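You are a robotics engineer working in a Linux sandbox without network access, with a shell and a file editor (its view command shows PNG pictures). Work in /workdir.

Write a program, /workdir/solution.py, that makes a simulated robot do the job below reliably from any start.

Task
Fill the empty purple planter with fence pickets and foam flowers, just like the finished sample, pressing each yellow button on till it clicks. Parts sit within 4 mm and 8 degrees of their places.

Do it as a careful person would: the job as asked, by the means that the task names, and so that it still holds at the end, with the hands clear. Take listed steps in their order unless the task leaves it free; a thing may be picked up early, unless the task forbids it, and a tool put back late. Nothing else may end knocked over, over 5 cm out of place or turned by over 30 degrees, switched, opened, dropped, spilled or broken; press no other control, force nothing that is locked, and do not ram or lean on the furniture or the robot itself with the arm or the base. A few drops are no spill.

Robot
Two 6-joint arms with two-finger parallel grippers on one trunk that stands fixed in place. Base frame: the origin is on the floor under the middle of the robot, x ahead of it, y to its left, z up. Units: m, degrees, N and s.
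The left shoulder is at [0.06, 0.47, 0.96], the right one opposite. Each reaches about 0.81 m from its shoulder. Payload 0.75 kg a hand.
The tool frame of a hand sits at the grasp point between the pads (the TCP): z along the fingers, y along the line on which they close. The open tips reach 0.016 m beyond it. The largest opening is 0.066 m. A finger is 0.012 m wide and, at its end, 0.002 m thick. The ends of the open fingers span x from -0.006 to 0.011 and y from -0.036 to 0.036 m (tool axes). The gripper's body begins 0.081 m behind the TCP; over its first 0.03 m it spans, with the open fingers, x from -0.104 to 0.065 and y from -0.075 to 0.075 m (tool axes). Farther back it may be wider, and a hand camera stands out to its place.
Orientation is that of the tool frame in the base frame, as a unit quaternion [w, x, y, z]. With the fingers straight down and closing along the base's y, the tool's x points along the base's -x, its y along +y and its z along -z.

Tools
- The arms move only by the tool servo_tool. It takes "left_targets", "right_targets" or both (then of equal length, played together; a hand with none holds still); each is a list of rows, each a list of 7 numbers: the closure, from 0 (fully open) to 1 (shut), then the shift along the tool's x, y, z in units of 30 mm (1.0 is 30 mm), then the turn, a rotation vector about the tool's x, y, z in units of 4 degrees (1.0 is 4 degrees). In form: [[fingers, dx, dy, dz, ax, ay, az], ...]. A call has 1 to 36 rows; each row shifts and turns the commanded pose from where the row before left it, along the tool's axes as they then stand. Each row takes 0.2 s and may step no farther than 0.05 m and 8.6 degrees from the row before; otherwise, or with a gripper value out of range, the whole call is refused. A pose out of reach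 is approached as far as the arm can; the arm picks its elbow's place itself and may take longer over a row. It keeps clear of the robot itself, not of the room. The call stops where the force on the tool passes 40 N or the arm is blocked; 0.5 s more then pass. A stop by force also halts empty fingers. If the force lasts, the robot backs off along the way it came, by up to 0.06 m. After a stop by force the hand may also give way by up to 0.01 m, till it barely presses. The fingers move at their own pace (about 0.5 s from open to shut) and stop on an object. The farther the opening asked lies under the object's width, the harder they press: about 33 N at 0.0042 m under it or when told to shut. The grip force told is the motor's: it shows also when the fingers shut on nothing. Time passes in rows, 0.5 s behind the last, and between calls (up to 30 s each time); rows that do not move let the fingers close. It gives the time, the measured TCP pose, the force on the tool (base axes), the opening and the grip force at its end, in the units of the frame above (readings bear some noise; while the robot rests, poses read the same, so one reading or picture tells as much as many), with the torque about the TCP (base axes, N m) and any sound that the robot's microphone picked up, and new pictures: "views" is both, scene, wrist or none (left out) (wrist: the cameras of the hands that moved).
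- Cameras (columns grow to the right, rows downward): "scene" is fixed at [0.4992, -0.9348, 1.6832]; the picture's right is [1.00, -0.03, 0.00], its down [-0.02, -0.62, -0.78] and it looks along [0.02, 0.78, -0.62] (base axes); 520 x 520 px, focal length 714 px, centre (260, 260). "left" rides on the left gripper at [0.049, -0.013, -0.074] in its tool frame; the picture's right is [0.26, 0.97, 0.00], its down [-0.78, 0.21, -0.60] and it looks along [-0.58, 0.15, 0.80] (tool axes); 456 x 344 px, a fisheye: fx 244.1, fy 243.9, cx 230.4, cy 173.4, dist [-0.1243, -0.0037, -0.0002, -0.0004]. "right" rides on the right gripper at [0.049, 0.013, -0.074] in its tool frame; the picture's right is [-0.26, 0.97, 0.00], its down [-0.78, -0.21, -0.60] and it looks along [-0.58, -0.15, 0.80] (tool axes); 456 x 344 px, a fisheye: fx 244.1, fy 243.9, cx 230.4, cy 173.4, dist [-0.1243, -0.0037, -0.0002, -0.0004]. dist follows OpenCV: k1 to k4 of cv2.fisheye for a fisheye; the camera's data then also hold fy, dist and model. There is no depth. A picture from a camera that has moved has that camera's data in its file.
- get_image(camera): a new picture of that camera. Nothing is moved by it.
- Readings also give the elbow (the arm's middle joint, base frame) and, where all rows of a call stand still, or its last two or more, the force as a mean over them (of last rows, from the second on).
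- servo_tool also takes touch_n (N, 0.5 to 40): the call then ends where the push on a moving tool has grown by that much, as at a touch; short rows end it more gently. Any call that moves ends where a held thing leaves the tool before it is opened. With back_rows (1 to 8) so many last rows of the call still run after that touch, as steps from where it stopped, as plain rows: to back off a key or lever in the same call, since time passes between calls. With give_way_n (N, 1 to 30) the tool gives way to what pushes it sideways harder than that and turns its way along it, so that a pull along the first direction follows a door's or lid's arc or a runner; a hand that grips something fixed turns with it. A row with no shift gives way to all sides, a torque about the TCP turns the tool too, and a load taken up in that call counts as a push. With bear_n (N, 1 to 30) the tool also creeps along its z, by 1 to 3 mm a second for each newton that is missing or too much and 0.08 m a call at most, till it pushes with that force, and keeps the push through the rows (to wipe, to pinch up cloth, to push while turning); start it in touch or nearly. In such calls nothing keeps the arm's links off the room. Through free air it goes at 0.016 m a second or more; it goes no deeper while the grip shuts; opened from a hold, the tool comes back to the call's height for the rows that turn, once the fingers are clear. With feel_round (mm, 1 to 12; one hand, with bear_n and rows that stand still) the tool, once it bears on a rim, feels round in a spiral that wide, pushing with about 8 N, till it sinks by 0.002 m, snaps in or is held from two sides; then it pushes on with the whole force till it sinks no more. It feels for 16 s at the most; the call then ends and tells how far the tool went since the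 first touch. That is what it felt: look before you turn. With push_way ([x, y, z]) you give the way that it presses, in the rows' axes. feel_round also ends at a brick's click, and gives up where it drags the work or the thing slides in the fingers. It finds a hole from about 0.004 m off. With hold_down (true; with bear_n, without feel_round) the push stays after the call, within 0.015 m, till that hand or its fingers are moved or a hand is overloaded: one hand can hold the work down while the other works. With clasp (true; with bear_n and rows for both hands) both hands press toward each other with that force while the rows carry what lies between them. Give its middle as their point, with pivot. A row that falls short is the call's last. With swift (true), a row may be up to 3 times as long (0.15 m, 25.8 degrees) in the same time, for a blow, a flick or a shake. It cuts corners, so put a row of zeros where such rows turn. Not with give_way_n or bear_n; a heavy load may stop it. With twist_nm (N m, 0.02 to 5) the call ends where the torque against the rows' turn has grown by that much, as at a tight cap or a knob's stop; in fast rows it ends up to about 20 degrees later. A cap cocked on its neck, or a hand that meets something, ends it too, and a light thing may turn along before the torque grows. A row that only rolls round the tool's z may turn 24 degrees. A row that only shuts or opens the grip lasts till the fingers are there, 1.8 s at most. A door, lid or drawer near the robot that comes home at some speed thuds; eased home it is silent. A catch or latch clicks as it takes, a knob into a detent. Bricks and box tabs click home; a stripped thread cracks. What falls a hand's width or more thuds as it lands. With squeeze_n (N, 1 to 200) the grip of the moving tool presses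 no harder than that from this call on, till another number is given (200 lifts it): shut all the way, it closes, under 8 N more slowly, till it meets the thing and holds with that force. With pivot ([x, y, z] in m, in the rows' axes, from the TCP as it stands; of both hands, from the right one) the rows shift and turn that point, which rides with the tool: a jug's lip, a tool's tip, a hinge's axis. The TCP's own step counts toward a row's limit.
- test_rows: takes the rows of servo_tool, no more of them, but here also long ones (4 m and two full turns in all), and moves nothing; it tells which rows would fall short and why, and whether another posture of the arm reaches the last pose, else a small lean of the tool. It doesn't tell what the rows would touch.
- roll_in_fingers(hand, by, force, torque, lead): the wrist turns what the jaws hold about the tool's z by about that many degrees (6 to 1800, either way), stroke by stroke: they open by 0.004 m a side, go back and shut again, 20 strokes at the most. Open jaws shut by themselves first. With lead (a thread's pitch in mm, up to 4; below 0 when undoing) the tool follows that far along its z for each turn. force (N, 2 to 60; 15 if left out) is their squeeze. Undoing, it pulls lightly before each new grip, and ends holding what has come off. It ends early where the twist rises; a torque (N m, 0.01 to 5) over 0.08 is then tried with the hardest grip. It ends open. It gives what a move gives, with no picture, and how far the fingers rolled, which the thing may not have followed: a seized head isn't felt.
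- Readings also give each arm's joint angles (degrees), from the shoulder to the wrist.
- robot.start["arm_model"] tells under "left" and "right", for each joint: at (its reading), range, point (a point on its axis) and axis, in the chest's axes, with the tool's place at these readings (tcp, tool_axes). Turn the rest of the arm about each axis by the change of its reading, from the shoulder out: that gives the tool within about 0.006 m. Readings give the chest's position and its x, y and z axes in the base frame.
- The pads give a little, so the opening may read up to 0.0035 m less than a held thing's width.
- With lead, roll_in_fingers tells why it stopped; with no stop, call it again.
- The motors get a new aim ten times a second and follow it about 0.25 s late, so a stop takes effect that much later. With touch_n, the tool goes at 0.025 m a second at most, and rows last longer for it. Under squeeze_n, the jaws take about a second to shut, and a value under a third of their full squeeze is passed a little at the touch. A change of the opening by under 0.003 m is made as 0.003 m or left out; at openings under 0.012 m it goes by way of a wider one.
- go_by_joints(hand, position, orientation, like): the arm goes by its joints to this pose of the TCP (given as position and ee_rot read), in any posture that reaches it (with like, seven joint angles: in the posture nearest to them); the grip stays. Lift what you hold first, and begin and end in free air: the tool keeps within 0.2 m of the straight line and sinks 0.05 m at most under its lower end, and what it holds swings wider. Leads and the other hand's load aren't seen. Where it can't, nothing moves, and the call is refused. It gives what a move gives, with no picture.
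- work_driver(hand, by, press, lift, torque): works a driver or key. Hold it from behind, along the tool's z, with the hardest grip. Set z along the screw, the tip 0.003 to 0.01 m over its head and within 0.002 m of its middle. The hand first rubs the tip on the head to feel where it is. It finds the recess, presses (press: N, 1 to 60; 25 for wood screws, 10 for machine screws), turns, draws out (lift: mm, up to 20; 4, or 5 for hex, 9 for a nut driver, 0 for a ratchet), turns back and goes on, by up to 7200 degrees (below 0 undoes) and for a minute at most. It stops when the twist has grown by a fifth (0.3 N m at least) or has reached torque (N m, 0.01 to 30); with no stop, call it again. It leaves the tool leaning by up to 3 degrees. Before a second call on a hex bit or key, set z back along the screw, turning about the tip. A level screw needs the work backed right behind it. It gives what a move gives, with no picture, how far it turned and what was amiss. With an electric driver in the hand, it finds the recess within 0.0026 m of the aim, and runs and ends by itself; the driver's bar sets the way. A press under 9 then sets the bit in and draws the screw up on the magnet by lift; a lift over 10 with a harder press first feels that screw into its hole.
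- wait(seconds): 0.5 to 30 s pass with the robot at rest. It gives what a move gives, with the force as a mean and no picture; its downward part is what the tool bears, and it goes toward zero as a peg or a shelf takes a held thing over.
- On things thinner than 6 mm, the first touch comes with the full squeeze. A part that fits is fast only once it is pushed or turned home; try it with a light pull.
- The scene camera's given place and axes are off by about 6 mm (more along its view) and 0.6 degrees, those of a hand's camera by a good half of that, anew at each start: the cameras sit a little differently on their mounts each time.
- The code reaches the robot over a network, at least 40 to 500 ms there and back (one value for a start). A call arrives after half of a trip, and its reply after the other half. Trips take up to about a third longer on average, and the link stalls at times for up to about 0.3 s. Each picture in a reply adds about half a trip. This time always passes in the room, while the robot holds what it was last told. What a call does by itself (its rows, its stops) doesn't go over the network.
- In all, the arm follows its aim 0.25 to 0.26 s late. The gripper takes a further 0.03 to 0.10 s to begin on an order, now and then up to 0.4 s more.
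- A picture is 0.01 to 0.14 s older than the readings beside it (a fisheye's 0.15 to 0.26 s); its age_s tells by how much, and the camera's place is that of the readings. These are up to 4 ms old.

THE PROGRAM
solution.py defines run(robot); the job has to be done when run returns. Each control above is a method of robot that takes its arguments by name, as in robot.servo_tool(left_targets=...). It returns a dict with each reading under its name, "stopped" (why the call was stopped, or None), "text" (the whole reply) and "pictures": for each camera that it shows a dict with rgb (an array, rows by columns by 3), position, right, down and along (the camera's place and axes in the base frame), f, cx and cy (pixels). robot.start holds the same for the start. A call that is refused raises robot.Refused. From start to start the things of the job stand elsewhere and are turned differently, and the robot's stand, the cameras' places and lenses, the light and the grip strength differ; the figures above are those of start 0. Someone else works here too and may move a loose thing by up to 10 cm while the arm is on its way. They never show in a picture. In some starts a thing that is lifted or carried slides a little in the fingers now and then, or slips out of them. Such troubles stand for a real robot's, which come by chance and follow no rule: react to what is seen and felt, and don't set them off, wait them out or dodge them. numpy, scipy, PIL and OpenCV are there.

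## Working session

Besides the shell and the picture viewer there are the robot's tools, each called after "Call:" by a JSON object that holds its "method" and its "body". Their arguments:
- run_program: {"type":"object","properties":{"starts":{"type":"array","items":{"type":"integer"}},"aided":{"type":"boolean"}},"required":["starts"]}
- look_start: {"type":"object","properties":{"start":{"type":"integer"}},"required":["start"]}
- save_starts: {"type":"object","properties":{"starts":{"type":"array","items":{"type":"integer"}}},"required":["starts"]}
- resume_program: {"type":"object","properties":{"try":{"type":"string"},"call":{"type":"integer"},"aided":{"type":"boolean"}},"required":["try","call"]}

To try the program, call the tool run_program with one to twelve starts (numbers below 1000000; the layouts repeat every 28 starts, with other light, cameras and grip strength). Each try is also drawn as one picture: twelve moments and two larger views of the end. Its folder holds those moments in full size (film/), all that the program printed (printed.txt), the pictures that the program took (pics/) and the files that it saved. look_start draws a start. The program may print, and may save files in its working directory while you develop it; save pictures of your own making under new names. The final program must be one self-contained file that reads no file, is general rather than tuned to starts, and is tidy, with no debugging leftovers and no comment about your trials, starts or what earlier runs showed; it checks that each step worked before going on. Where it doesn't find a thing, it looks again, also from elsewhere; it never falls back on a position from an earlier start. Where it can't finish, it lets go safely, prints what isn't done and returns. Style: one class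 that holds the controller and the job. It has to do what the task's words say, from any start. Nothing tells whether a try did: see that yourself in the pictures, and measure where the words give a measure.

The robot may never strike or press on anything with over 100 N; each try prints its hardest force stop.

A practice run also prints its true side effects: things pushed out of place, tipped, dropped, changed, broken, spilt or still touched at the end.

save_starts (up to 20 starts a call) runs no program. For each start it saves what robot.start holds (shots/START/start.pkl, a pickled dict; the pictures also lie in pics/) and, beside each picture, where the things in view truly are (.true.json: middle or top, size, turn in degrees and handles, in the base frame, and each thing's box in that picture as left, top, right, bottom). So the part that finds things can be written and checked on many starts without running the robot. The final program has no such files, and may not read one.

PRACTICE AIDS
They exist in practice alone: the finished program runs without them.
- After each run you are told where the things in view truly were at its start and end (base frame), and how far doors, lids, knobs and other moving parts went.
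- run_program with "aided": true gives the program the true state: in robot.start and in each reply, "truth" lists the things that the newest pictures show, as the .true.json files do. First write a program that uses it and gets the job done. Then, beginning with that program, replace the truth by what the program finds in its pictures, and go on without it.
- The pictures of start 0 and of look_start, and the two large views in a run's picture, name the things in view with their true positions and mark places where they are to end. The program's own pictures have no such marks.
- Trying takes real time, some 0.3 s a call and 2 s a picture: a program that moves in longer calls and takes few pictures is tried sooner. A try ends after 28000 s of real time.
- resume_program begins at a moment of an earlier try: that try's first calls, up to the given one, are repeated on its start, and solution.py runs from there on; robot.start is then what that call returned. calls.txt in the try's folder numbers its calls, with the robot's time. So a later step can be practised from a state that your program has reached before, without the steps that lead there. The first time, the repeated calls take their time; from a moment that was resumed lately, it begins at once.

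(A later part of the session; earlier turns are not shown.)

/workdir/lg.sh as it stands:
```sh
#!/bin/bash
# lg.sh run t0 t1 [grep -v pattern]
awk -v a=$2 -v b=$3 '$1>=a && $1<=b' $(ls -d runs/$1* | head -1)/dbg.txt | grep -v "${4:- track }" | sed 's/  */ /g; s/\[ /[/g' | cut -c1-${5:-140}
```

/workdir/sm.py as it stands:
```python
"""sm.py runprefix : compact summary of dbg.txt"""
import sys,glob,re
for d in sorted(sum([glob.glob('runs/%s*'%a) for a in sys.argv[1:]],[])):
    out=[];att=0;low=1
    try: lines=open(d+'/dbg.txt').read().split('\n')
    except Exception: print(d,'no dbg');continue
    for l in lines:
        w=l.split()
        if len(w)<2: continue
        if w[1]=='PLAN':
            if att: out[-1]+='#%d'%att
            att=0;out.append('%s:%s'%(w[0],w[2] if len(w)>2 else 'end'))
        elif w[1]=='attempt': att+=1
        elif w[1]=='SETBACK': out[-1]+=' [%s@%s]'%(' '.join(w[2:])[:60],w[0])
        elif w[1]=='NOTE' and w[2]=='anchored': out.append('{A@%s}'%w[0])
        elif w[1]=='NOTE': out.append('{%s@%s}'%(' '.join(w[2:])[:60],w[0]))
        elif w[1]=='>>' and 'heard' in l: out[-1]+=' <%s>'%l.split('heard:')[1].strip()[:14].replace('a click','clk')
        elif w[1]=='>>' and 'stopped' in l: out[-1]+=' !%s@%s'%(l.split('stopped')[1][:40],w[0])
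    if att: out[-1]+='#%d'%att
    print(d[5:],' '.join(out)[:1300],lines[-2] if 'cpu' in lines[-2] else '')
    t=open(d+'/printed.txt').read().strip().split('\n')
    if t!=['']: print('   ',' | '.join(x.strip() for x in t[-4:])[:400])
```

Call:
{"method": "run_program", "body": {"starts": [8,14,197,198,199,201,203,205], "aided": true}}

```text
start 8: the program ran to its end; ended at 2333 s after 2119 calls; force stops 0; side effects: none; picture: runs/028_start8/film.png
truly, at the start (base frame, m): doll planter middle [0.453, 0.09, 0.778], turned -96.0 degrees; short fence picket middle [0.488, -0.153, 0.816], turned -90.0 degrees; tall fence picket middle [0.487, -0.198, 0.828], turned -90.0 degrees; tall fence picket middle [0.487, -0.063, 0.828], turned -90.0 degrees; short fence picket middle [0.488, -0.108, 0.816], turned -90.0 degrees; medium flower stem middle [0.449, -0.131, 0.81], turned -90.0 degrees; foam blossom middle [0.383, -0.064, 0.764], turned 137.0 degrees; tall flower stem middle [0.449, -0.186, 0.823], turned -90.0 degrees; foam blossom middle [0.287, 0.085, 0.764], turned -50.0 degrees; short flower stem middle [0.449, -0.076, 0.799], turned -90.0 degrees; foam blossom middle [0.289, 0.239, 0.764], turned 29.0 degrees; flower button middle [0.289, 0.01, 0.766], turned -51.0 degrees; flower button middle [0.284, -0.132, 0.766], turned -155.0 degrees; flower button middle [0.294, -0.035, 0.766], turned 147.0 degrees; stick holder middle [0.471, -0.131, 0.771], turned -90.0 degrees; sample planter middle [0.405, 0.299, 0.829], turned -76.0 degrees
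truly, at the end (base frame, m): doll planter middle [0.453, 0.09, 0.778], turned -97.0 degrees; short fence picket middle [0.485, 0.155, 0.822], turned -97.0 degrees; tall fence picket middle [0.475, 0.065, 0.834], turned -97.0 degrees; tall fence picket middle [0.479, 0.11, 0.834], turned -97.0 degrees; short fence picket middle [0.469, 0.021, 0.822], turned -97.0 degrees; medium flower stem middle [0.447, 0.147, 0.819], turned -22.0 degrees; foam blossom middle [0.447, 0.146, 0.856], turned -157.0 degrees; tall flower stem middle [0.441, 0.091, 0.832], turned -20.0 degrees; foam blossom middle [0.44, 0.091, 0.881], turned -37.0 degrees; short flower stem middle [0.434, 0.037, 0.808], turned -103.0 degrees; foam blossom middle [0.434, 0.037, 0.834], turned 144.0 degrees; flower button middle [0.447, 0.147, 0.866], turned -43.0 degrees; flower button middle [0.441, 0.091, 0.891], turned -84.0 degrees; flower button middle [0.434, 0.037, 0.844], turned -134.0 degrees; sample planter middle [0.405, 0.299, 0.829], turned -76.0 degrees; foam strip middle [0.579, 0.465, 0.761], turned -91.0 degrees
truly, parts that move: glue gun trigger slides from 0 (shut) to 10 (open) mm: -0 at the start, -0 to -0 on the way, -0 at the end; punch lever turns from 0 (shut) to 20 (open) degrees: -0 at the start, -0 to -0 on the way, -0 at the end; punch ram slides from 0 (shut) to 22 (open) mm: 22 at the start, 22 to 22 on the way, 22 at the end; punch catch drawer slides from 0 (shut) to 62 (open) mm: 0 at the start, 0 to 0 on the way, 0 at the end; right desk drawer slides from 0 (shut) to 320 (open) mm: 0 at the start, 0 to 0 on the way, 0 at the end; glue gun switch slides from 0 (shut) to 9 (open) mm: 0 at the start, 0 to 0 on the way, 0 at the end

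start 14: the program ran to its end; ended at 1480 s after 900 calls; force stops 0; side effects: none; picture: runs/028_start14/film.png
truly, at the start (base frame, m): doll planter middle [0.517, 0.178, 0.778], turned -82.0 degrees; short fence picket middle [0.53, -0.121, 0.816], turned -90.0 degrees; tall fence picket middle [0.529, -0.166, 0.828], turned -90.0 degrees; tall fence picket middle [0.529, -0.031, 0.828], turned -90.0 degrees; short fence picket middle [0.53, -0.076, 0.816], turned -90.0 degrees; medium flower stem middle [0.491, -0.098, 0.81], turned -90.0 degrees; foam blossom middle [0.352, 0.149, 0.764], turned 134.0 degrees; tall flower stem middle [0.491, -0.153, 0.823], turned -90.0 degrees; foam blossom middle [0.338, 0.271, 0.764], turned 80.0 degrees; short flower stem middle [0.491, -0.043, 0.799], turned -90.0 degrees; foam blossom middle [0.418, 0.236, 0.764], turned -83.0 degrees; flower button middle [0.346, -0.081, 0.766], turned 40.0 degrees; flower button middle [0.427, -0.126, 0.766], turned -152.0 degrees; flower button middle [0.427, 0.083, 0.766], turned 86.0 degrees; stick holder middle [0.513, -0.098, 0.771], turned -90.0 degrees; sample planter middle [0.437, 0.436, 0.829], turned -71.0 degrees
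truly, at the end (base frame, m): doll planter middle [0.517, 0.178, 0.778], turned -82.0 degrees; short fence picket middle [0.55, 0.114, 0.822], turned -82.0 degrees; tall fence picket middle [0.538, 0.203, 0.834], turned -82.0 degrees; tall fence picket middle [0.546, 0.159, 0.834], turned -82.0 degrees; short fence picket middle [0.532, 0.248, 0.822], turned -82.0 degrees; medium flower stem middle [0.497, 0.231, 0.819], turned -23.0 degrees; foam blossom middle [0.497, 0.231, 0.856], turned 157.0 degrees; tall flower stem middle [0.502, 0.175, 0.832], turned -37.0 degrees; foam blossom middle [0.5, 0.173, 0.881], turned 98.0 degrees; foam blossom middle [0.511, 0.121, 0.834], turned -23.0 degrees; flower button middle [0.512, 0.121, 0.844], turned 104.0 degrees; flower button middle [0.497, 0.163, 0.893], turned -173.0 degrees; flower button middle [0.497, 0.231, 0.866], turned 161.0 degrees; sample planter middle [0.437, 0.436, 0.829], turned -71.0 degrees; foam strip middle [0.629, 0.515, 0.761], turned -91.0 degrees; foam strip middle [0.633, 0.57, 0.761], turned -95.0 degrees
truly, parts that move: punch lever turns from 0 (shut) to 20 (open) degrees: -0 at the start, -0 to -0 on the way, -0 at the end; glue gun trigger slides from 0 (shut) to 10 (open) mm: -0 at the start, -0 to -0 on the way, -0 at the end; punch ram slides from 0 (shut) to 22 (open) mm: 22 at the start, 22 to 22 on the way, 22 at the end; punch catch drawer slides from 0 (shut) to 62 (open) mm: 0 at the start, 0 to 0 on the way, 0 at the end; right desk drawer slides from 0 (shut) to 320 (open) mm: 0 at the start, 0 to 0 on the way, 0 at the end; glue gun switch slides from 0 (shut) to 9 (open) mm: 0 at the start, 0 to 0 on the way, 0 at the end
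Not done: the button at +0 mm along the planter.

start 197: the program ran to its end; ended at 801 s after 628 calls; force stops 0; side effects: none; picture: runs/028_start197/film.png
truly, at the start (base frame, m): doll planter middle [0.332, 0.041, 0.778], turned 171.0 degrees; short fence picket middle [0.467, -0.158, 0.816], turned -90.0 degrees; tall fence picket middle [0.466, -0.203, 0.828], turned -90.0 degrees; tall fence picket middle [0.466, -0.068, 0.828], turned -90.0 degrees; short fence picket middle [0.467, -0.113, 0.816], turned -90.0 degrees; medium flower stem middle [0.428, -0.135, 0.81], turned -90.0 degrees; foam blossom middle [0.347, -0.149, 0.764], turned 78.0 degrees; tall flower stem middle [0.428, -0.19, 0.823], turned -90.0 degrees; foam blossom middle [0.433, 0.164, 0.764], turned 105.0 degrees; short flower stem middle [0.428, -0.08, 0.799], turned -90.0 degrees; foam blossom middle [0.349, 0.141, 0.764], turned 49.0 degrees; flower button middle [0.347, -0.048, 0.766], turned -169.0 degrees; flower button middle [0.288, 0.139, 0.766], turned 70.0 degrees; flower button middle [0.631, -0.185, 0.766], turned 120.0 degrees; stick holder middle [0.45, -0.135, 0.771], turned -90.0 degrees; glue gun trigger middle [0.594, -0.063, 0.775], slid to -0.0 (shut 0.0, open 0.01)
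truly, at the end (base frame, m): doll planter middle [0.332, 0.041, 0.778], turned 171.0 degrees; short fence picket middle [0.261, 0.027, 0.822], turned -9.0 degrees; tall fence picket middle [0.35, 0.014, 0.834], turned -9.0 degrees; tall fence picket middle [0.305, 0.019, 0.834], turned -9.0 degrees; short fence picket middle [0.394, 0.008, 0.822], turned 171.0 degrees; foam blossom middle [0.388, 0.043, 0.856], turned 51.0 degrees; foam blossom middle [0.34, 0.058, 0.881], turned 165.0 degrees; foam blossom middle [0.28, 0.062, 0.834], turned -10.0 degrees; flower button middle [0.388, 0.044, 0.866], turned -160.0 degrees; flower button middle [0.28, 0.061, 0.844], turned 43.0 degrees; flower button middle [0.339, 0.058, 0.891], turned 151.0 degrees; sample planter middle [0.421, 0.357, 0.829], turned -90.0 degrees; foam strip middle [0.583, 0.52, 0.761], turned -95.0 degrees; foam strip middle [0.579, 0.465, 0.761], turned -91.0 degrees; foam strip middle [0.575, 0.41, 0.761], turned -87.0 degrees
truly, parts that move: glue gun trigger slides from 0 (shut) to 10 (open) mm: -0 at the start, -0 to -0 on the way, -0 at the end; punch lever turns from 0 (shut) to 20 (open) degrees: -0 at the start, -0 to -0 on the way, -0 at the end; right desk drawer slides from 0 (shut) to 320 (open) mm: 0 at the start, 0 to 0 on the way, 0 at the end; punch ram slides from 0 (shut) to 22 (open) mm: 22 at the start, 22 to 22 on the way, 22 at the end; punch catch drawer slides from 0 (shut) to 62 (open) mm: 0 at the start, 0 to 0 on the way, 0 at the end; glue gun switch slides from 0 (shut) to 9 (open) mm: 0 at the start, 0 to 0 on the way, 0 at the end

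start 198: the program ran to its end; ended at 851 s after 621 calls; force stops 0; side effects: none; picture: runs/028_start198/film.png
truly, at the start (base frame, m): doll planter middle [0.429, 0.113, 0.778], turned -96.0 degrees; short fence picket middle [0.457, -0.16, 0.816], turned -82.0 degrees; tall fence picket middle [0.463, -0.205, 0.828], turned -82.0 degrees; tall fence picket middle [0.445, -0.071, 0.828], turned -82.0 degrees; short fence picket middle [0.451, -0.115, 0.816], turned -82.0 degrees; medium flower stem middle [0.416, -0.143, 0.81], turned -82.0 degrees; foam blossom middle [0.306, -0.044, 0.764], turned 140.0 degrees; tall flower stem middle [0.423, -0.197, 0.823], turned -82.0 degrees; foam blossom middle [0.328, 0.056, 0.764], turned 37.0 degrees; short flower stem middle [0.409, -0.088, 0.799], turned -82.0 degrees; foam blossom middle [0.311, 0.218, 0.764], turned -103.0 degrees; flower button middle [0.509, 0.129, 0.766], turned 16.0 degrees; flower button middle [0.305, 0.114, 0.766], turned -161.0 degrees; flower button middle [0.265, 0.127, 0.766], turned 43.0 degrees; stick holder middle [0.438, -0.14, 0.771], turned -82.0 degrees; punch lever middle [0.617, 0.235, 0.847], turned to -0.0 degrees (shut 0.0, open 20.0)
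truly, at the end (base frame, m): doll planter middle [0.429, 0.113, 0.778], turned -95.0 degrees; short fence picket middle [0.445, 0.043, 0.822], turned 85.0 degrees; tall fence picket middle [0.454, 0.133, 0.834], turned -96.0 degrees; tall fence picket middle [0.45, 0.088, 0.834], turned -95.0 degrees; short fence picket middle [0.459, 0.178, 0.822], turned -95.0 degrees; foam blossom middle [0.422, 0.168, 0.856], turned 145.0 degrees; tall flower stem middle [0.416, 0.114, 0.832], turned -5.0 degrees; foam blossom middle [0.416, 0.114, 0.881], turned 86.0 degrees; short flower stem middle [0.411, 0.059, 0.808], turned -50.0 degrees; foam blossom middle [0.411, 0.06, 0.834], turned 25.0 degrees; flower button middle [0.416, 0.114, 0.891], turned 104.0 degrees; flower button middle [0.422, 0.168, 0.866], turned -133.0 degrees; flower button middle [0.411, 0.059, 0.844], turned 46.0 degrees; sample planter middle [0.429, 0.408, 0.829], turned -106.0 degrees; foam strip middle [0.583, 0.52, 0.761], turned -95.0 degrees; foam strip middle [0.579, 0.465, 0.761], turned -91.0 degrees
truly, parts that move: punch lever turns from 0 (shut) to 20 (open) degrees: -0 at the start, -0 to -0 on the way, -0 at the end; glue gun trigger slides from 0 (shut) to 10 (open) mm: -0 at the start, -0 to -0 on the way, -0 at the end; punch ram slides from 0 (shut) to 22 (open) mm: 22 at the start, 22 to 22 on the way, 22 at the end; punch catch drawer slides from 0 (shut) to 62 (open) mm: 0 at the start, 0 to 0 on the way, 0 at the end; right desk drawer slides from 0 (shut) to 320 (open) mm: 0 at the start, 0 to 0 on the way, 0 at the end

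start 199: the program ran to its end; ended at 876 s after 685 calls; force stops 0; side effects: none; picture: runs/028_start199/film.png
truly, at the start (base frame, m): doll planter middle [0.452, 0.106, 0.778], turned -80.0 degrees; short fence picket middle [0.475, -0.171, 0.816], turned -89.0 degrees; tall fence picket middle [0.475, -0.216, 0.828], turned -89.0 degrees; tall fence picket middle [0.473, -0.081, 0.828], turned -89.0 degrees; short fence picket middle [0.475, -0.126, 0.816], turned -89.0 degrees; medium flower stem middle [0.436, -0.149, 0.81], turned -89.0 degrees; foam blossom middle [0.335, -0.12, 0.764], turned 158.0 degrees; tall flower stem middle [0.437, -0.204, 0.823], turned -89.0 degrees; foam blossom middle [0.284, 0.059, 0.764], turned -63.0 degrees; short flower stem middle [0.435, -0.094, 0.799], turned -89.0 degrees; foam blossom middle [0.319, 0.279, 0.764], turned 146.0 degrees; flower button middle [0.32, 0.133, 0.766], turned 55.0 degrees; flower button middle [0.368, 0.058, 0.766], turned 13.0 degrees; flower button middle [0.351, 0.173, 0.766], turned -59.0 degrees; stick holder middle [0.458, -0.148, 0.771], turned -89.0 degrees; sample planter middle [0.447, 0.338, 0.829], turned -83.0 degrees
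truly, at the end (base frame, m): doll planter middle [0.451, 0.106, 0.778], turned -80.0 degrees; short fence picket middle [0.485, 0.043, 0.822], turned -80.0 degrees; tall fence picket middle [0.479, 0.088, 0.834], turned -81.0 degrees; tall fence picket middle [0.471, 0.132, 0.834], turned -80.0 degrees; short fence picket middle [0.463, 0.177, 0.822], turned -79.0 degrees; medium flower stem middle [0.43, 0.158, 0.82], turned -20.0 degrees; foam blossom middle [0.43, 0.157, 0.856], turned -139.0 degrees; tall flower stem middle [0.439, 0.104, 0.832], turned -5.0 degrees; foam blossom middle [0.438, 0.105, 0.881], turned -21.0 degrees; short flower stem middle [0.449, 0.05, 0.808], turned -51.0 degrees; foam blossom middle [0.449, 0.05, 0.834], turned -139.0 degrees; flower button middle [0.439, 0.104, 0.891], turned 43.0 degrees; flower button middle [0.449, 0.05, 0.844], turned 50.0 degrees; flower button middle [0.43, 0.158, 0.866], turned -124.0 degrees; sample planter middle [0.447, 0.338, 0.829], turned -83.0 degrees; foam strip middle [0.583, 0.52, 0.761], turned -95.0 degrees
truly, parts that move: glue gun trigger slides from 0 (shut) to 10 (open) mm: -0 at the start, -0 to -0 on the way, -0 at the end; punch lever turns from 0 (shut) to 20 (open) degrees: -0 at the start, -0 to -0 on the way, -0 at the end; punch ram slides from 0 (shut) to 22 (open) mm: 22 at the start, 22 to 22 on the way, 22 at the end; punch catch drawer slides from 0 (shut) to 62 (open) mm: 0 at the start, 0 to 0 on the way, 0 at the end; right desk drawer slides from 0 (shut) to 320 (open) mm: 0 at the start, 0 to 0 on the way, 0 at the end

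start 201: the program ran to its end; ended at 1785 s after 1555 calls; force stops 0; side effects: none; picture: runs/028_start201/film.png
truly, at the start (base frame, m): doll planter middle [0.455, 0.091, 0.778], turned -79.0 degrees; short fence picket middle [0.472, -0.154, 0.816], turned -84.0 degrees; tall fence picket middle [0.476, -0.198, 0.828], turned -84.0 degrees; tall fence picket middle [0.463, -0.064, 0.828], turned -84.0 degrees; short fence picket middle [0.468, -0.109, 0.816], turned -84.0 degrees; medium flower stem middle [0.432, -0.135, 0.81], turned -84.0 degrees; foam blossom middle [0.357, -0.077, 0.764], turned 126.0 degrees; tall flower stem middle [0.437, -0.19, 0.823], turned -84.0 degrees; foam blossom middle [0.298, 0.172, 0.764], turned -95.0 degrees; short flower stem middle [0.426, -0.08, 0.799], turned -84.0 degrees; foam blossom middle [0.309, 0.054, 0.764], turned 48.0 degrees; flower button middle [0.326, -0.213, 0.766], turned -28.0 degrees; flower button middle [0.271, -0.097, 0.766], turned 149.0 degrees; flower button middle [0.374, 0.131, 0.766], turned 155.0 degrees; punch lever middle [0.617, 0.235, 0.847], turned to -0.0 degrees (shut 0.0, open 20.0); sample planter middle [0.365, 0.381, 0.829], turned -104.0 degrees
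truly, at the end (base frame, m): doll planter middle [0.453, 0.091, 0.778], turned -78.0 degrees; short fence picket middle [0.49, 0.03, 0.822], turned -78.0 degrees; tall fence picket middle [0.482, 0.074, 0.834], turned -78.0 degrees; tall fence picket middle [0.471, 0.118, 0.834], turned -78.0 degrees; short fence picket middle [0.463, 0.162, 0.822], turned -78.0 degrees; foam blossom middle [0.43, 0.141, 0.856], turned 163.0 degrees; tall flower stem middle [0.441, 0.088, 0.832], turned -3.0 degrees; foam blossom middle [0.441, 0.088, 0.881], turned -18.0 degrees; short flower stem middle [0.455, 0.035, 0.809], turned -63.0 degrees; foam blossom middle [0.456, 0.036, 0.834], turned 162.0 degrees; flower button middle [0.456, 0.036, 0.844], turned 37.0 degrees; flower button middle [0.442, 0.088, 0.891], turned -141.0 degrees; flower button middle [0.43, 0.141, 0.866], turned 110.0 degrees; sample planter middle [0.365, 0.381, 0.829], turned -104.0 degrees; foam strip middle [0.583, 0.52, 0.761], turned -95.0 degrees; foam strip middle [0.579, 0.465, 0.761], turned -91.0 degrees
truly, parts that move: punch lever turns from 0 (shut) to 20 (open) degrees: -0 at the start, -0 to -0 on the way, -0 at the end; glue gun trigger slides from 0 (shut) to 10 (open) mm: -0 at the start, -0 to -0 on the way, -0 at the end; punch ram slides from 0 (shut) to 22 (open) mm: 22 at the start, 22 to 22 on the way, 22 at the end; punch catch drawer slides from 0 (shut) to 62 (open) mm: 0 at the start, 0 to 0 on the way, 0 at the end

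start 203: the program ran to its end; ended at 4984 s after 5806 calls; force stops 0; side effects: none; picture: runs/028_start203/film.png
truly, at the start (base frame, m): doll planter middle [0.476, 0.083, 0.778], turned -96.0 degrees; short fence picket middle [0.485, -0.18, 0.816], turned -89.0 degrees; tall fence picket middle [0.485, -0.225, 0.828], turned -89.0 degrees; tall fence picket middle [0.483, -0.09, 0.828], turned -89.0 degrees; short fence picket middle [0.484, -0.135, 0.816], turned -89.0 degrees; medium flower stem middle [0.446, -0.158, 0.81], turned -89.0 degrees; foam blossom middle [0.366, -0.035, 0.764], turned 55.0 degrees; tall flower stem middle [0.447, -0.213, 0.823], turned -89.0 degrees; foam blossom middle [0.381, 0.149, 0.764], turned 179.0 degrees; short flower stem middle [0.445, -0.103, 0.799], turned -89.0 degrees; foam blossom middle [0.307, 0.2, 0.764], turned 112.0 degrees; flower button middle [0.304, 0.066, 0.766], turned 142.0 degrees; flower button middle [0.372, -0.12, 0.766], turned 124.0 degrees; flower button middle [0.359, -0.208, 0.766], turned 86.0 degrees; glue dish middle [0.57, 0.105, 0.771], turned -90.0 degrees; punch lever middle [0.617, 0.235, 0.847], turned to -0.0 degrees (shut 0.0, open 20.0)
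truly, at the end (base frame, m): doll planter middle [0.476, 0.082, 0.778], turned -95.0 degrees; short fence picket middle [0.493, 0.013, 0.822], turned -95.0 degrees; tall fence picket middle [0.499, 0.103, 0.834], turned -95.0 degrees; tall fence picket middle [0.531, 0.006, 0.787], turned -72.0 degrees; short fence picket middle [0.505, 0.148, 0.822], turned -95.0 degrees; medium flower stem middle [0.469, 0.138, 0.819], turned -21.0 degrees; foam blossom middle [0.468, 0.138, 0.856], turned 84.0 degrees; tall flower stem middle [0.463, 0.083, 0.832], turned -20.0 degrees; foam blossom middle [0.462, 0.083, 0.881], turned -155.0 degrees; foam blossom middle [0.458, 0.029, 0.834], turned 24.0 degrees; flower button middle [0.469, 0.138, 0.866], turned -162.0 degrees; flower button middle [0.463, 0.083, 0.891], turned 134.0 degrees; flower button middle [0.459, 0.029, 0.844], turned 17.0 degrees; sample planter middle [0.399, 0.385, 0.829], turned -73.0 degrees; foam strip middle [0.583, 0.52, 0.761], turned -95.0 degrees; foam strip middle [0.579, 0.465, 0.761], turned -91.0 degrees
truly, parts that move: punch lever turns from 0 (shut) to 20 (open) degrees: -0 at the start, -0 to -0 on the way, -0 at the end; glue gun trigger slides from 0 (shut) to 10 (open) mm: -0 at the start, -0 to -0 on the way, -0 at the end; punch ram slides from 0 (shut) to 22 (open) mm: 22 at the start, 22 to 22 on the way, 22 at the end; punch catch drawer slides from 0 (shut) to 62 (open) mm: 0 at the start, 0 to 0 on the way, 0 at the end; glue gun switch slides from 0 (shut) to 9 (open) mm: 0 at the start, 0 to 0 on the way, 0 at the end; right desk drawer slides from 0 (shut) to 320 (open) mm: 0 at the start, 0 to 0 on the way, 0 at the end
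Not done: the tall picket at +22 mm along the planter.

start 205: the program ran to its end; ended at 551 s after 405 calls; force stops 1, the hardest at 52 N; side effects: none; picture: runs/028_start205/film.png
truly, at the start (base frame, m): doll planter middle [0.451, 0.14, 0.778], turned 88.0 degrees; short fence picket middle [0.452, -0.153, 0.816], turned -77.0 degrees; tall fence picket middle [0.462, -0.197, 0.828], turned -77.0 degrees; tall fence picket middle [0.431, -0.065, 0.828], turned -77.0 degrees; short fence picket middle [0.442, -0.109, 0.816], turned -77.0 degrees; medium flower stem middle [0.409, -0.14, 0.81], turned -77.0 degrees; foam blossom middle [0.271, 0.111, 0.764], turned -47.0 degrees; tall flower stem middle [0.422, -0.193, 0.823], turned -77.0 degrees; foam blossom middle [0.344, 0.152, 0.764], turned -43.0 degrees; short flower stem middle [0.397, -0.086, 0.799], turned -77.0 degrees; foam blossom middle [0.281, 0.293, 0.764], turned -149.0 degrees; flower button middle [0.336, 0.011, 0.766], turned -43.0 degrees; flower button middle [0.301, -0.085, 0.766], turned 43.0 degrees; flower button middle [0.333, -0.174, 0.766], turned -33.0 degrees; sample planter middle [0.417, 0.381, 0.829], turned -107.0 degrees; stick holder middle [0.431, -0.135, 0.771], turned -77.0 degrees
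truly, at the end (base frame, m): doll planter middle [0.451, 0.14, 0.778], turned 88.0 degrees; short fence picket middle [0.424, 0.074, 0.822], turned 88.0 degrees; tall fence picket middle [0.428, 0.164, 0.834], turned -92.0 degrees; tall fence picket middle [0.424, 0.119, 0.834], turned -92.0 degrees; short fence picket middle [0.429, 0.209, 0.822], turned -92.0 degrees; medium flower stem middle [0.462, 0.085, 0.819], turned -31.0 degrees; foam blossom middle [0.271, 0.111, 0.764], turned -47.0 degrees; tall flower stem middle [0.421, -0.189, 0.823], turned -79.0 degrees; foam blossom middle [0.344, 0.152, 0.764], turned -43.0 degrees; short flower stem middle [0.465, 0.194, 0.808], turned 4.0 degrees; foam blossom middle [0.281, 0.293, 0.764], turned -149.0 degrees; flower button middle [0.336, 0.011, 0.766], turned -43.0 degrees; flower button middle [0.301, -0.085, 0.766], turned 43.0 degrees; flower button middle [0.333, -0.174, 0.766], turned -33.0 degrees; sample planter middle [0.417, 0.381, 0.829], turned -107.0 degrees; foam strip middle [0.583, 0.52, 0.761], turned -95.0 degrees
truly, parts that move: glue gun trigger slides from 0 (shut) to 10 (open) mm: -0 at the start, -0 to -0 on the way, -0 at the end; punch lever turns from 0 (shut) to 20 (open) degrees: -0 at the start, -0 to -0 on the way, -0 at the end; punch ram slides from 0 (shut) to 22 (open) mm: 22 at the start, 22 to 22 on the way, 22 at the end; punch catch drawer slides from 0 (shut) to 62 (open) mm: 0 at the start, 0 to 0 on the way, 0 at the end; right desk drawer slides from 0 (shut) to 320 (open) mm: 0 at the start, 0 to 0 on the way, 0 at the end
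Traceback (most recent call last):
  File "solution.py", line 2040, in run
    job.work()
    ~~~~~~~~^^
  File "solution.py", line 2009, in work
    moves = self.plan()
  File "solution.py", line 1493, in plan
    obstacles = self.obstacles()
  File "solution.py", line 1408, in obstacles
    return Record(things=things, balls=[bulk_of(thing.kind, self.spot_pose(thing)) for thing in things])
                                        ~~~~~~~^^^^^^^^^^^^^^^^^^^^^^^^^^^^^^^^^^^
  File "solution.py", line 332, in bulk_of
    return np.c_[apply(pose, balls[:, :3]), balls[:, 3]]
                             ~~~~~^^^^^^^
IndexError: too many indices for array: array is 1-dimensional, but 2 were indexed
The job was broken off: too many indices for array: array is 1-dimensional, but 2 were indexed.
Not done: the pink blossom at -55 mm along the planter.
Not done: the button at -55 mm along the planter.
Not done: the tall stem at +0 mm along the planter.
Not done: the orange blossom at +0 mm along the planter.
Not done: the button at +0 mm along the planter.
Not done: the red blossom at +55 mm along the planter.
Not done: the button at +55 mm along the planter.
```

```bash
cd /workdir; python3 sm.py 028 | grep -v "Not done" | sed 's/=[0-9]*//g; s/ <snap>//g; s/{rack not tracked@[0-9]*}/{rnt}/g' | cut -c1-700
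```

```text
028_start14 74:tpi+22:L42/20#1 159:spi+67:R25/20>h-67#1 234:sst+55:L31/4#2 337:spi-67:L64/20#4 472:tpi-22:R31/4>h-67#1 538:tpi-22:L56/20#2 663:mst-55:L48/8#1 735:rbl+55:L10/42#1 788:tst+0:L56/8#1 865:spi+67:R31/20>h-67#2 946:spi+67:L48/20#1 1036:pbl-55:L0/42#1 1094:bbu-55:L0/17#1 1163:bbu+55:L18/17#1 1216:obl+0:L0/42#1 1270:bbu+0:L36/17 ! in row 1 (left hand): the held thing le@1319 [the button is not where it should be@1319] 1458:end 1480 cpu 75.54
028_start197 67:spi-67:R10/4#1 126:tpi-22:R10/20#1 177:spi+67:R0/20#4 260:tpi+22:R10/20#1 311:sst+55:R10/4#1 359:rbl+55:L0/42#1 408:bbu+55:L0/17#1 451:mst-55:R18/4#1 506:pbl-55:L36/42#1 557:bbu-55:R18/17#1 605:tst+0:R18/4#1 650:obl+0:L0/42#1 704:bbu+0:R36/17#2 778:end 801 cpu 52.45
028_start198 66:tpi+22:L31/4#1 135:spi-67:L42/4#1 182:tpi-22:R0/20>h-67#1 234:tpi-22:L36/4#1 294:spi+67:R31/4 {rnt} {rnt} {rnt} {rnt} {rnt} {rnt}#1 355:mst-55:L36/4#1 416:sst+55:R25/4#1 467:rbl+55:L10/42#1 531:pbl-55:L0/42#1 571:bbu-55:L0/17#1 611:bbu+55:L31/17 [the button has moved@624] 624:bbu+55:L0/17#1 665:tst+0:R48/8#1 719:obl+0:L10/42 [the orange blossom is not where it should be@736] 747:obl+0:L0/42#1 787:bbu+0:L25/17#1 837:end 851 cpu 58.43
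028_start199 64:tpi-22:L42/4#1 128:mst-55:R48/8#1 192:spi-67:R42/20>p+67#1 241:spi-67:L18/4#1 298:tst+0:R42/8#1 354:sst+55:R25/4#1 405:rbl+55:L10/42#1 459:tpi+22:R42/20>p+67#1 512:tpi+22:L25/20#1 572:spi+67:R42/20#1 638:pbl-55:L25/42#1 686:bbu+55:L10/17#1 731:obl+0:L0/42#1 776:bbu+0:L0/17#1 818:bbu-55:L10/17#1 862:end 876 cpu 58.62
028_start201 69:tpi-22:L31/4#1 140:spi-67:L48/4#1 196:spi+67:R10/4>h-67 [the short picket doesn't go in@859]#41 892:spi+67:R0/4>h-67#1 952:spi+67:R36/20#1 1016:tpi+22:R10/20>h-67#1 1070:tpi+22:R48/20#1 1134:sst+55:R25/4#4 1252:mst-55:R48/8#2 1333:pbl-55:L18/42#1 1389:rbl+55:L18/42#1 1438:bbu-55:L18/17#1 1488:tst+0:R42/8#5 1618:bbu+55:R25/17#1 1662:obl+0:L0/42#1 1719:bbu+0:L25/17#1 1769:end 1785 cpu 88.74
028_start203 65:mst-55:R48/8#1 124:spi-67:R48/20>p+67#2 193:spi-67:L25/20#1 254:tpi-22:R42/20>p+67 [the tall picket is not where it should be@328]#2 385:tpi-22:R31/4>p+67 {rnt} {rnt} {rnt} {rnt} {rnt} {rnt} {rnt} {rnt} [the tall picket doesn't go in@904] {rnt} {rnt} {rnt}#82 1458:tpi-22:R42/20>p+67 {rnt} {rnt} [the tall picket doesn't go in@2004]#81 2526:tpi-22:R48/20>p+67 {rnt} [the tall picket doesn't go in@3119]#81 3729:tpi-22:L36/4#2 3799:pbl-55:L10/42#1 3843:bbu-55:L0/17#1 3885:tst+0:R42/8#1 3945:sst+55:R25/4#1 3990:rbl+55:L10/42#1 4038:spi+67:R42/20 [the short picket doesn't go in@4664]#41 4692:spi+67:R36/20#4 4777:obl+0:L10/42 [the orange blossom is not where it should be@4793] 4803:o
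028_start205 67:tpi-22:L25/4#1 131:sst+55:L25/4#1 194:spi+67:L36/4#2 264:tpi+22:R0/20>h-67#1 317:tpi+22:L31/4#1 378:spi-67:R31/4 {rnt}#2 466:mst-55:R36/4#1 518:pbl-55:L0/42 ! in row 1 (left hand): the force on the @543 [the arm was stopped: stopped in row 1 (left hand): the force@543] 551 cpu 44.11
028_start8 70:mst-55:R48/8#2 152:tst+0:R42/8#2 232:spi-67:R48/20>p+67#2 306:spi-67:L18/20#1 371:tpi-22:R31/4>p+67#5 485:tpi-22:L18/20#1 546:spi+67:R42/20#2 626:tpi+22:R36/4 {rnt} {rnt} [the tall picket doesn't go in@1336]#66 1878:tpi+22:L10/20#1 1935:sst+55:R25/4#2 2021:rbl+55:L31/42#1 2079:pbl-55:L18/42#1 2130:bbu+55:L10/17#1 2182:bbu-55:L0/17#1 2225:obl+0:L0/42#1 2269:bbu+0:L25/17#1 2318:end 2333 cpu 116.39
```

```bash
cd /workdir && ./lg.sh 028_start201 228 300 ' track \|spin' 125 | head -48; for r in "028_start203 420 900" "028_start203 4060 4660" "028_start8 660 1330"; do echo $r; ./lg.sh $r ' track \|spin\|probe\|locate\|NOTE' 80 | head -16 | tr '\n' '|' ; echo; done
```

```text
233 locate 136 short picket held *0.69/62/0.0 0.69/58/0.0 0.72/60/0.0 [-0.01 0.14 0. 0.09 0.01 -0.05]
237 locate 138 short picket held 0.21/62/0.0 *0.42/48/0.0 0.47/45/0.0 [1.06 11.19 0.33 7.8 -0.72 0.26]
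239 locate 140 short picket held *0.42/48/0.0 0.45/51/0.0 0.48/48/0.0 [-0.01 0.14 0. 0.08 0. -0.03]
244 attempt 0 1.04 0.0 [0. -0. -0.]
245 probe [1.41 0.84 4.27] off 0.46 step 2.0 force 0.0 [19.7 18.6 6.9]
246 probe [0.52 0.69 4.41] off 0.49 step 0.0 force 0.0 [16.5 15. 4.7]
247 probe [0.45 0.72 4.5 ] off 0.57 step 0.0 force 0.0 [1.9 1.1 1.8]
248 probe [0.44 0.71 4.41] off 0.56 step 0.0 force 0.0 [1. 1. 3.3]
249 probe [0.39 0.66 4.5 ] off 0.64 step 0.0 force 0.0 [-11.5 -10.8 1.2]
250 probe [0.85 0.93 4.38] off 0.12 step 0.0 force 0.0 [-8.1 -7.8 2.8]
251 probe [2.19 1.38 4.3 ] off 1.28 step 2.0 force 1.8 [8.6 7.6 7.2]
252 probe [2.18 2.21 4.15] off 1.76 step 2.0 force 3.5 [15.6 14.9 8.4]
253 probe [0.89 2.07 3.98] off 1.21 step 2.0 force 5.3 [18.8 18.8 9.3]
254 probe [-0.11 2.11 3.97] off 1.61 step 2.0 force 7.1 [18.2 20.2 8.4]
255 probe [-0.25 1.83 3.96] off 1.50 step 2.0 force 9.0 [16.8 20.1 10.2]
255 contact False [-0.31 1.8 4.22] -1.82 -0.16
257 locate 160 short picket held *0.46/48/0.0 0.50/52/0.0 0.52/50/0.0 [0.13 -0.12 0. -0.09 -0.1 0.01]
261 attempt 1 0.1 2.64 [0. 0. 0.]
262 probe [2.24 2.26 4.71] off 1.68 step 2.0 force 0.2 [-17.9 -16.9 -1.7]
263 probe [0.46 0.57 2.02] off 0.13 step 2.0 force 0.0 [20.1 20. 4.6]
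264 probe [0.29 0.62 1.92] off 0.25 step 2.0 force 1.8 [20.7 18.7 5.8]
265 probe [0.19 0.64 1.83] off 0.33 step 2.0 force 3.6 [20.1 19.7 6.4]
266 probe [0.27 0.68 1.76] off 0.32 step 2.0 force 5.4 [18.6 18.5 7.6]
267 probe [0.34 0.85 1.97] off 0.44 step 2.0 force 7.5 [18.3 19.1 8.6]
267 contact False [0.22 0.62 2.03] -0.6 0.27
270 locate 174 short picket held *0.48/48/0.0 0.49/51/0.0 0.51/49/0.0 [0.07 -0.04 0. -0.04 -0.05 0.01]
274 attempt 2 1.35 4.35 [-0. -0. 0.]
276 probe [0.56 0.13 1.66] off 0.29 step 2.0 force 1.8 [20.4 20.1 2.7]
277 probe [0.64 0.43 0.66] off 0.55 step 2.0 force 0.9 [18.8 19.5 2.8]
278 probe [0.83 0.54 0.54] off 0.79 step 2.0 force 2.7 [19.8 19.6 3.6]
279 probe [0.42 0.51 0.64] off 0.44 step 2.0 force 4.7 [20. 18.3 3.5]
280 probe [0.39 0.54 0.57] off 0.47 step 2.0 force 6.5 [18.3 17.7 4.7]
280 contact False [0.45 0.36 0.76] -0.32 0.49
283 locate 188 short picket held *0.50/50/0.0 0.52/52/0.0 0.50/50/0.0 [-0.01 -0.04 -0. -0.05 -0. 0. ]
284 attempt 3 0.43 4.99 [0.2 -0.23 -0. ]
286 probe [2.21 1.92 3.99] off 1.64 step 2.0 force 0.0 [-19.5 -20.1 -2. ]
286 probe [0.13 2. 4.2 ] off 1.38 step 0.0 force 0.0 [-7.9 -7.9 -3.2]
288 probe [0.08 1.37 4.54] off 1.01 step 0.0 force 0.0 [0.1 1.4 0.2]
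289 probe [0.83 -1.36 0.12] off 1.60 step 2.0 force 0.0 [9.9 9.9 2.5]
290 probe [1.32 -0.61 -0.2 ] off 1.47 step 2.0 force 1.6 [13.7 10.8 5. ]
291 probe [0.78 -0.18 -0.3 ] off 0.84 step 2.0 force 3.4 [19.5 14.7 5.8]
292 probe [0.26 0.16 -0.18] off 0.34 step 2.0 force 5.4 [20.8 17.7 7.5]
292 contact False [0.33 0.15 -0.13] -0.12 0.34
294 locate 201 short picket held *0.42/50/0.0 0.44/48/0.0 0.46/48/0.0 [0.08 -0.15 -0. -0.11 -0.06 0.01]
296 attempt 4 0.34 4.88 [-0.11 0.55 0. ]
297 probe [0.28 0.63 4.78] off 0.83 step 2.0 force 0.5 [19. 20.1 0.6]
298 probe [1.65 1.2 3.65] off 0.91 step 2.0 force 0.8 [21. 18.1 0.5]
299 probe [1.05 0.6 2.89] off 0.39 step 0.0 force 0.8 [22.1 21.3 -1.1]
028_start203 420 900
424 attempt 0 1.29 0.0 [-0. -0. 0.]|430 contact False [-0.09 1.43 3.69] -1.42 -0.21|435 attempt 1 0.52 2.85 [0. 0. 0.]|445 contact False [-0.52 1.22 1.41] -1.18 -0.61|451 attempt 2 1.03 4.14 [-0. -0. -0.]|456 contact False [-1.38 1.45 0.06] -1.32 -1.5|462 attempt 3 0.71 4.2 [0.15 -0.26 0. ]|465 contact False [0.14 0.66 0.35] -0.67 0.08|470 attempt 4 0.89 4.52 [-0.01 0.56 0. ]|474 contact False [-1.22 2.04 -0.26] -1.94 -1.38|480 attempt 5 0.66 4.28 [-0.25 -0.57 -0. ]|483 contact False [-0.68 0.52 0.09] -0.47 -0.72|489 attempt 6 0.69 4.36 [0.44 0.18 0. ]|495 contact False [0.56 0.7 0. ] -0.74 0.51|500 attempt 7 0.86 4.37 [-0.4 0.45 0. ]|508 contact False [-1.36 1. -0.23] -0.89 -1.44|
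028_start203 4060 4660
4061 opening 18.8|4081 attempt 0 0.68 0.0 [-0. 0. 0.]|4090 contact False [-0.71 1.31 2.72] 0.77 -1.27|4097 attempt 1 0.61 3.03 [0. -0. 0.]|4112 contact False [0.31 -0.11 0.87] -0.32 0.09|4117 attempt 2 0.44 3.99 [-0. 0. -0.]|4123 contact False [0.39 -0.05 -0.22] -0.39 0.03|4128 attempt 3 0.45 3.75 [-0.25 -0.17 0. ]|4132 contact False [-0.6 -0.07 0.12] 0.6 0.09|4137 attempt 4 0.8 3.88 [0.56 0.03 0. ]|4150 contact False [0.98 -0.46 0.23] -1.0 0.41|4156 attempt 5 0.12 4.13 [-0.57 0.23 -0. ]|4165 contact False [0.02 0.93 -0.64] 0.03 -0.93|4170 attempt 6 0.31 3.44 [0.19 -0.43 0. ]|4176 contact False [0.53 -1. 0.27] -0.57 0.97|4180 attempt 7 0.64 3.73 [0.44 0.41 0. ]|
028_start8 660 1330
668 attempt 0 0.51 0.0 [-0. -0. 0.]|680 contact False [-0.78 1.53 -1.82] -1.43 -0.95|685 attempt 1 0.89 -1.77 [0. 0. 0.]|694 contact False [-0.37 0.6 -0.69] -0.55 -0.44|699 attempt 2 0.67 -2.43 [-0. -0. -0.]|714 contact False [0.11 -0.17 0.17] 0.16 0.13|722 attempt 3 1.42 -2.26 [0.14 -0.26 0. ]|739 contact False [0.14 0.86 -0.6 ] -0.87 0.03|746 attempt 4 1.22 -2.84 [0.01 0.56 0. ]|758 contact False [0.15 0.86 0.14] -0.88 0.05|766 attempt 5 0.94 -2.71 [-0.27 -0.56 -0. ]|773 contact False [-0.35 0.72 -0.52] -0.67 -0.43|781 attempt 6 0.35 -3.21 [0.45 0.14 0. ]|797 contact False [0.34 1.21 1.07] -1.24 0.16|802 attempt 7 0.59 -2.16 [-0.34 0.5 0. ]|814 contact False [-1.17 1.89 -2.71] -1.59 -1.54|
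```

```bash
cd /workdir && idx(){ ./lg.sh $1 $2 $3 ' track ' 200 | grep "held" | awk '{print $3}' | head -$4 | tr '\n' ','; }; python3 show.py 028_start201 0 9999 i=136,138,140,160 c=4 o=1 s=3 crop=150,0,270,150 && cp v/a.png v/b.png; ./lg.sh 028_start203 405 447 ' track \|probe\|spin' 130 | grep held; ./lg.sh 028_start203 4061 4098 ' track \|probe\|spin' 130 | grep held;  ./lg.sh 028_start8 650 700 ' track \|probe\|spin' 130 | grep held; I=$(idx 028_start203 405 447 4); python3 show.py 028_start203 0 9999 i=$I c=4 o=1 s=3 crop=150,0,270,150;  python3 -c "
import cv2,numpy as np
cv2.imwrite('v/a.png',np.vstack([cv2.imread('v/b.png'),cv2.imread('v/a.png')]))"
```

```text
4
411 locate 282 tall picket held *0.51/92/0.8 0.53/93/0.8 0.51/92/0.8 [-0.36 1.01 0.03 0.63 0.23 0.22]
415 locate 284 tall picket held *0.95/92/1.0 0.95/93/1.0 0.95/93/1.0 [0.14 -0. 0.01 -0.01 -0.08 -0.05]
419 locate 286 tall picket held *0.86/92/1.0 0.86/92/1.0 0.78/89/0.0 [0.19 -0.14 -0. -0.08 -0.1 -0.03]
420 locate 288 tall picket held *0.75/92/1.0 0.78/93/1.0 0.78/93/1.0 [0.1 0. -0. -0. -0.06 -0.07]
433 locate 305 tall picket held *0.80/92/1.0 0.81/93/1.0 0.81/93/1.0 [0.01 -0. -0. -0.01 -0.01 -0.08]
447 locate 324 tall picket held *0.77/92/1.0 0.83/93/1.0 0.68/88/0.2 [-0.06 0.09 -0. 0.04 0.03 -0.08]
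4064 locate 4790 short picket held *0.91/138/0.8 0.92/138/0.8 0.91/138/0.8 [-2.38 0.04 -0.1 0.08 1.06 0.03]
4069 locate 4792 short picket held 0.78/138/0.9 *0.94/140/0.9 0.94/139/1.0 [0.68 -0.87 -0.14 -0.01 1.8 -2.61]
4078 locate 4796 short picket held 0.88/104/0.6 *0.87/113/0.9 0.86/103/0.7 [0.07 0.09 -0.17 0.22 0.77 1.11]
4079 locate 4798 short picket held *0.83/106/0.7 0.84/106/0.8 0.84/104/0.8 [0.12 -0.06 0.01 -0.04 -0.08 0.01]
4093 locate 4815 short picket held *0.87/92/0.0 0.85/94/0.0 0.85/94/0.0 [0.43 0.16 0.01 0.12 -0.3 -0.06]
655 locate 482 tall picket held *0.75/95/1.0 0.75/95/1.0 0.62/101/0.4 [0.35 0.49 0.02 0.31 -0.21 -0.43]
659 locate 484 tall picket held *0.66/95/0.0 0.66/97/0.0 0.63/90/0.0 [-0.14 -0.11 -0.02 -0.06 0.09 -0.03]
664 locate 486 tall picket held *0.41/73/0.0 0.48/64/0.0 0.50/76/0.0 [-0.03 0.1 -0. 0.07 0.02 -0.03]
666 locate 488 tall picket held *0.62/69/0.0 0.52/66/0.0 0.34/85/1.0 [0.01 0.02 -0. 0.02 -0. -0. ]
683 locate 507 tall picket held *0.51/70/0.0 0.50/66/0.0 0.52/67/0.0 [0.15 -0.16 0. -0.1 -0.09 0.01]
697 locate 522 tall picket held *0.42/71/0.0 0.48/66/0.0 0.49/73/0.0 [0.08 -0.11 0. -0.07 -0.05 0.01]
4
```

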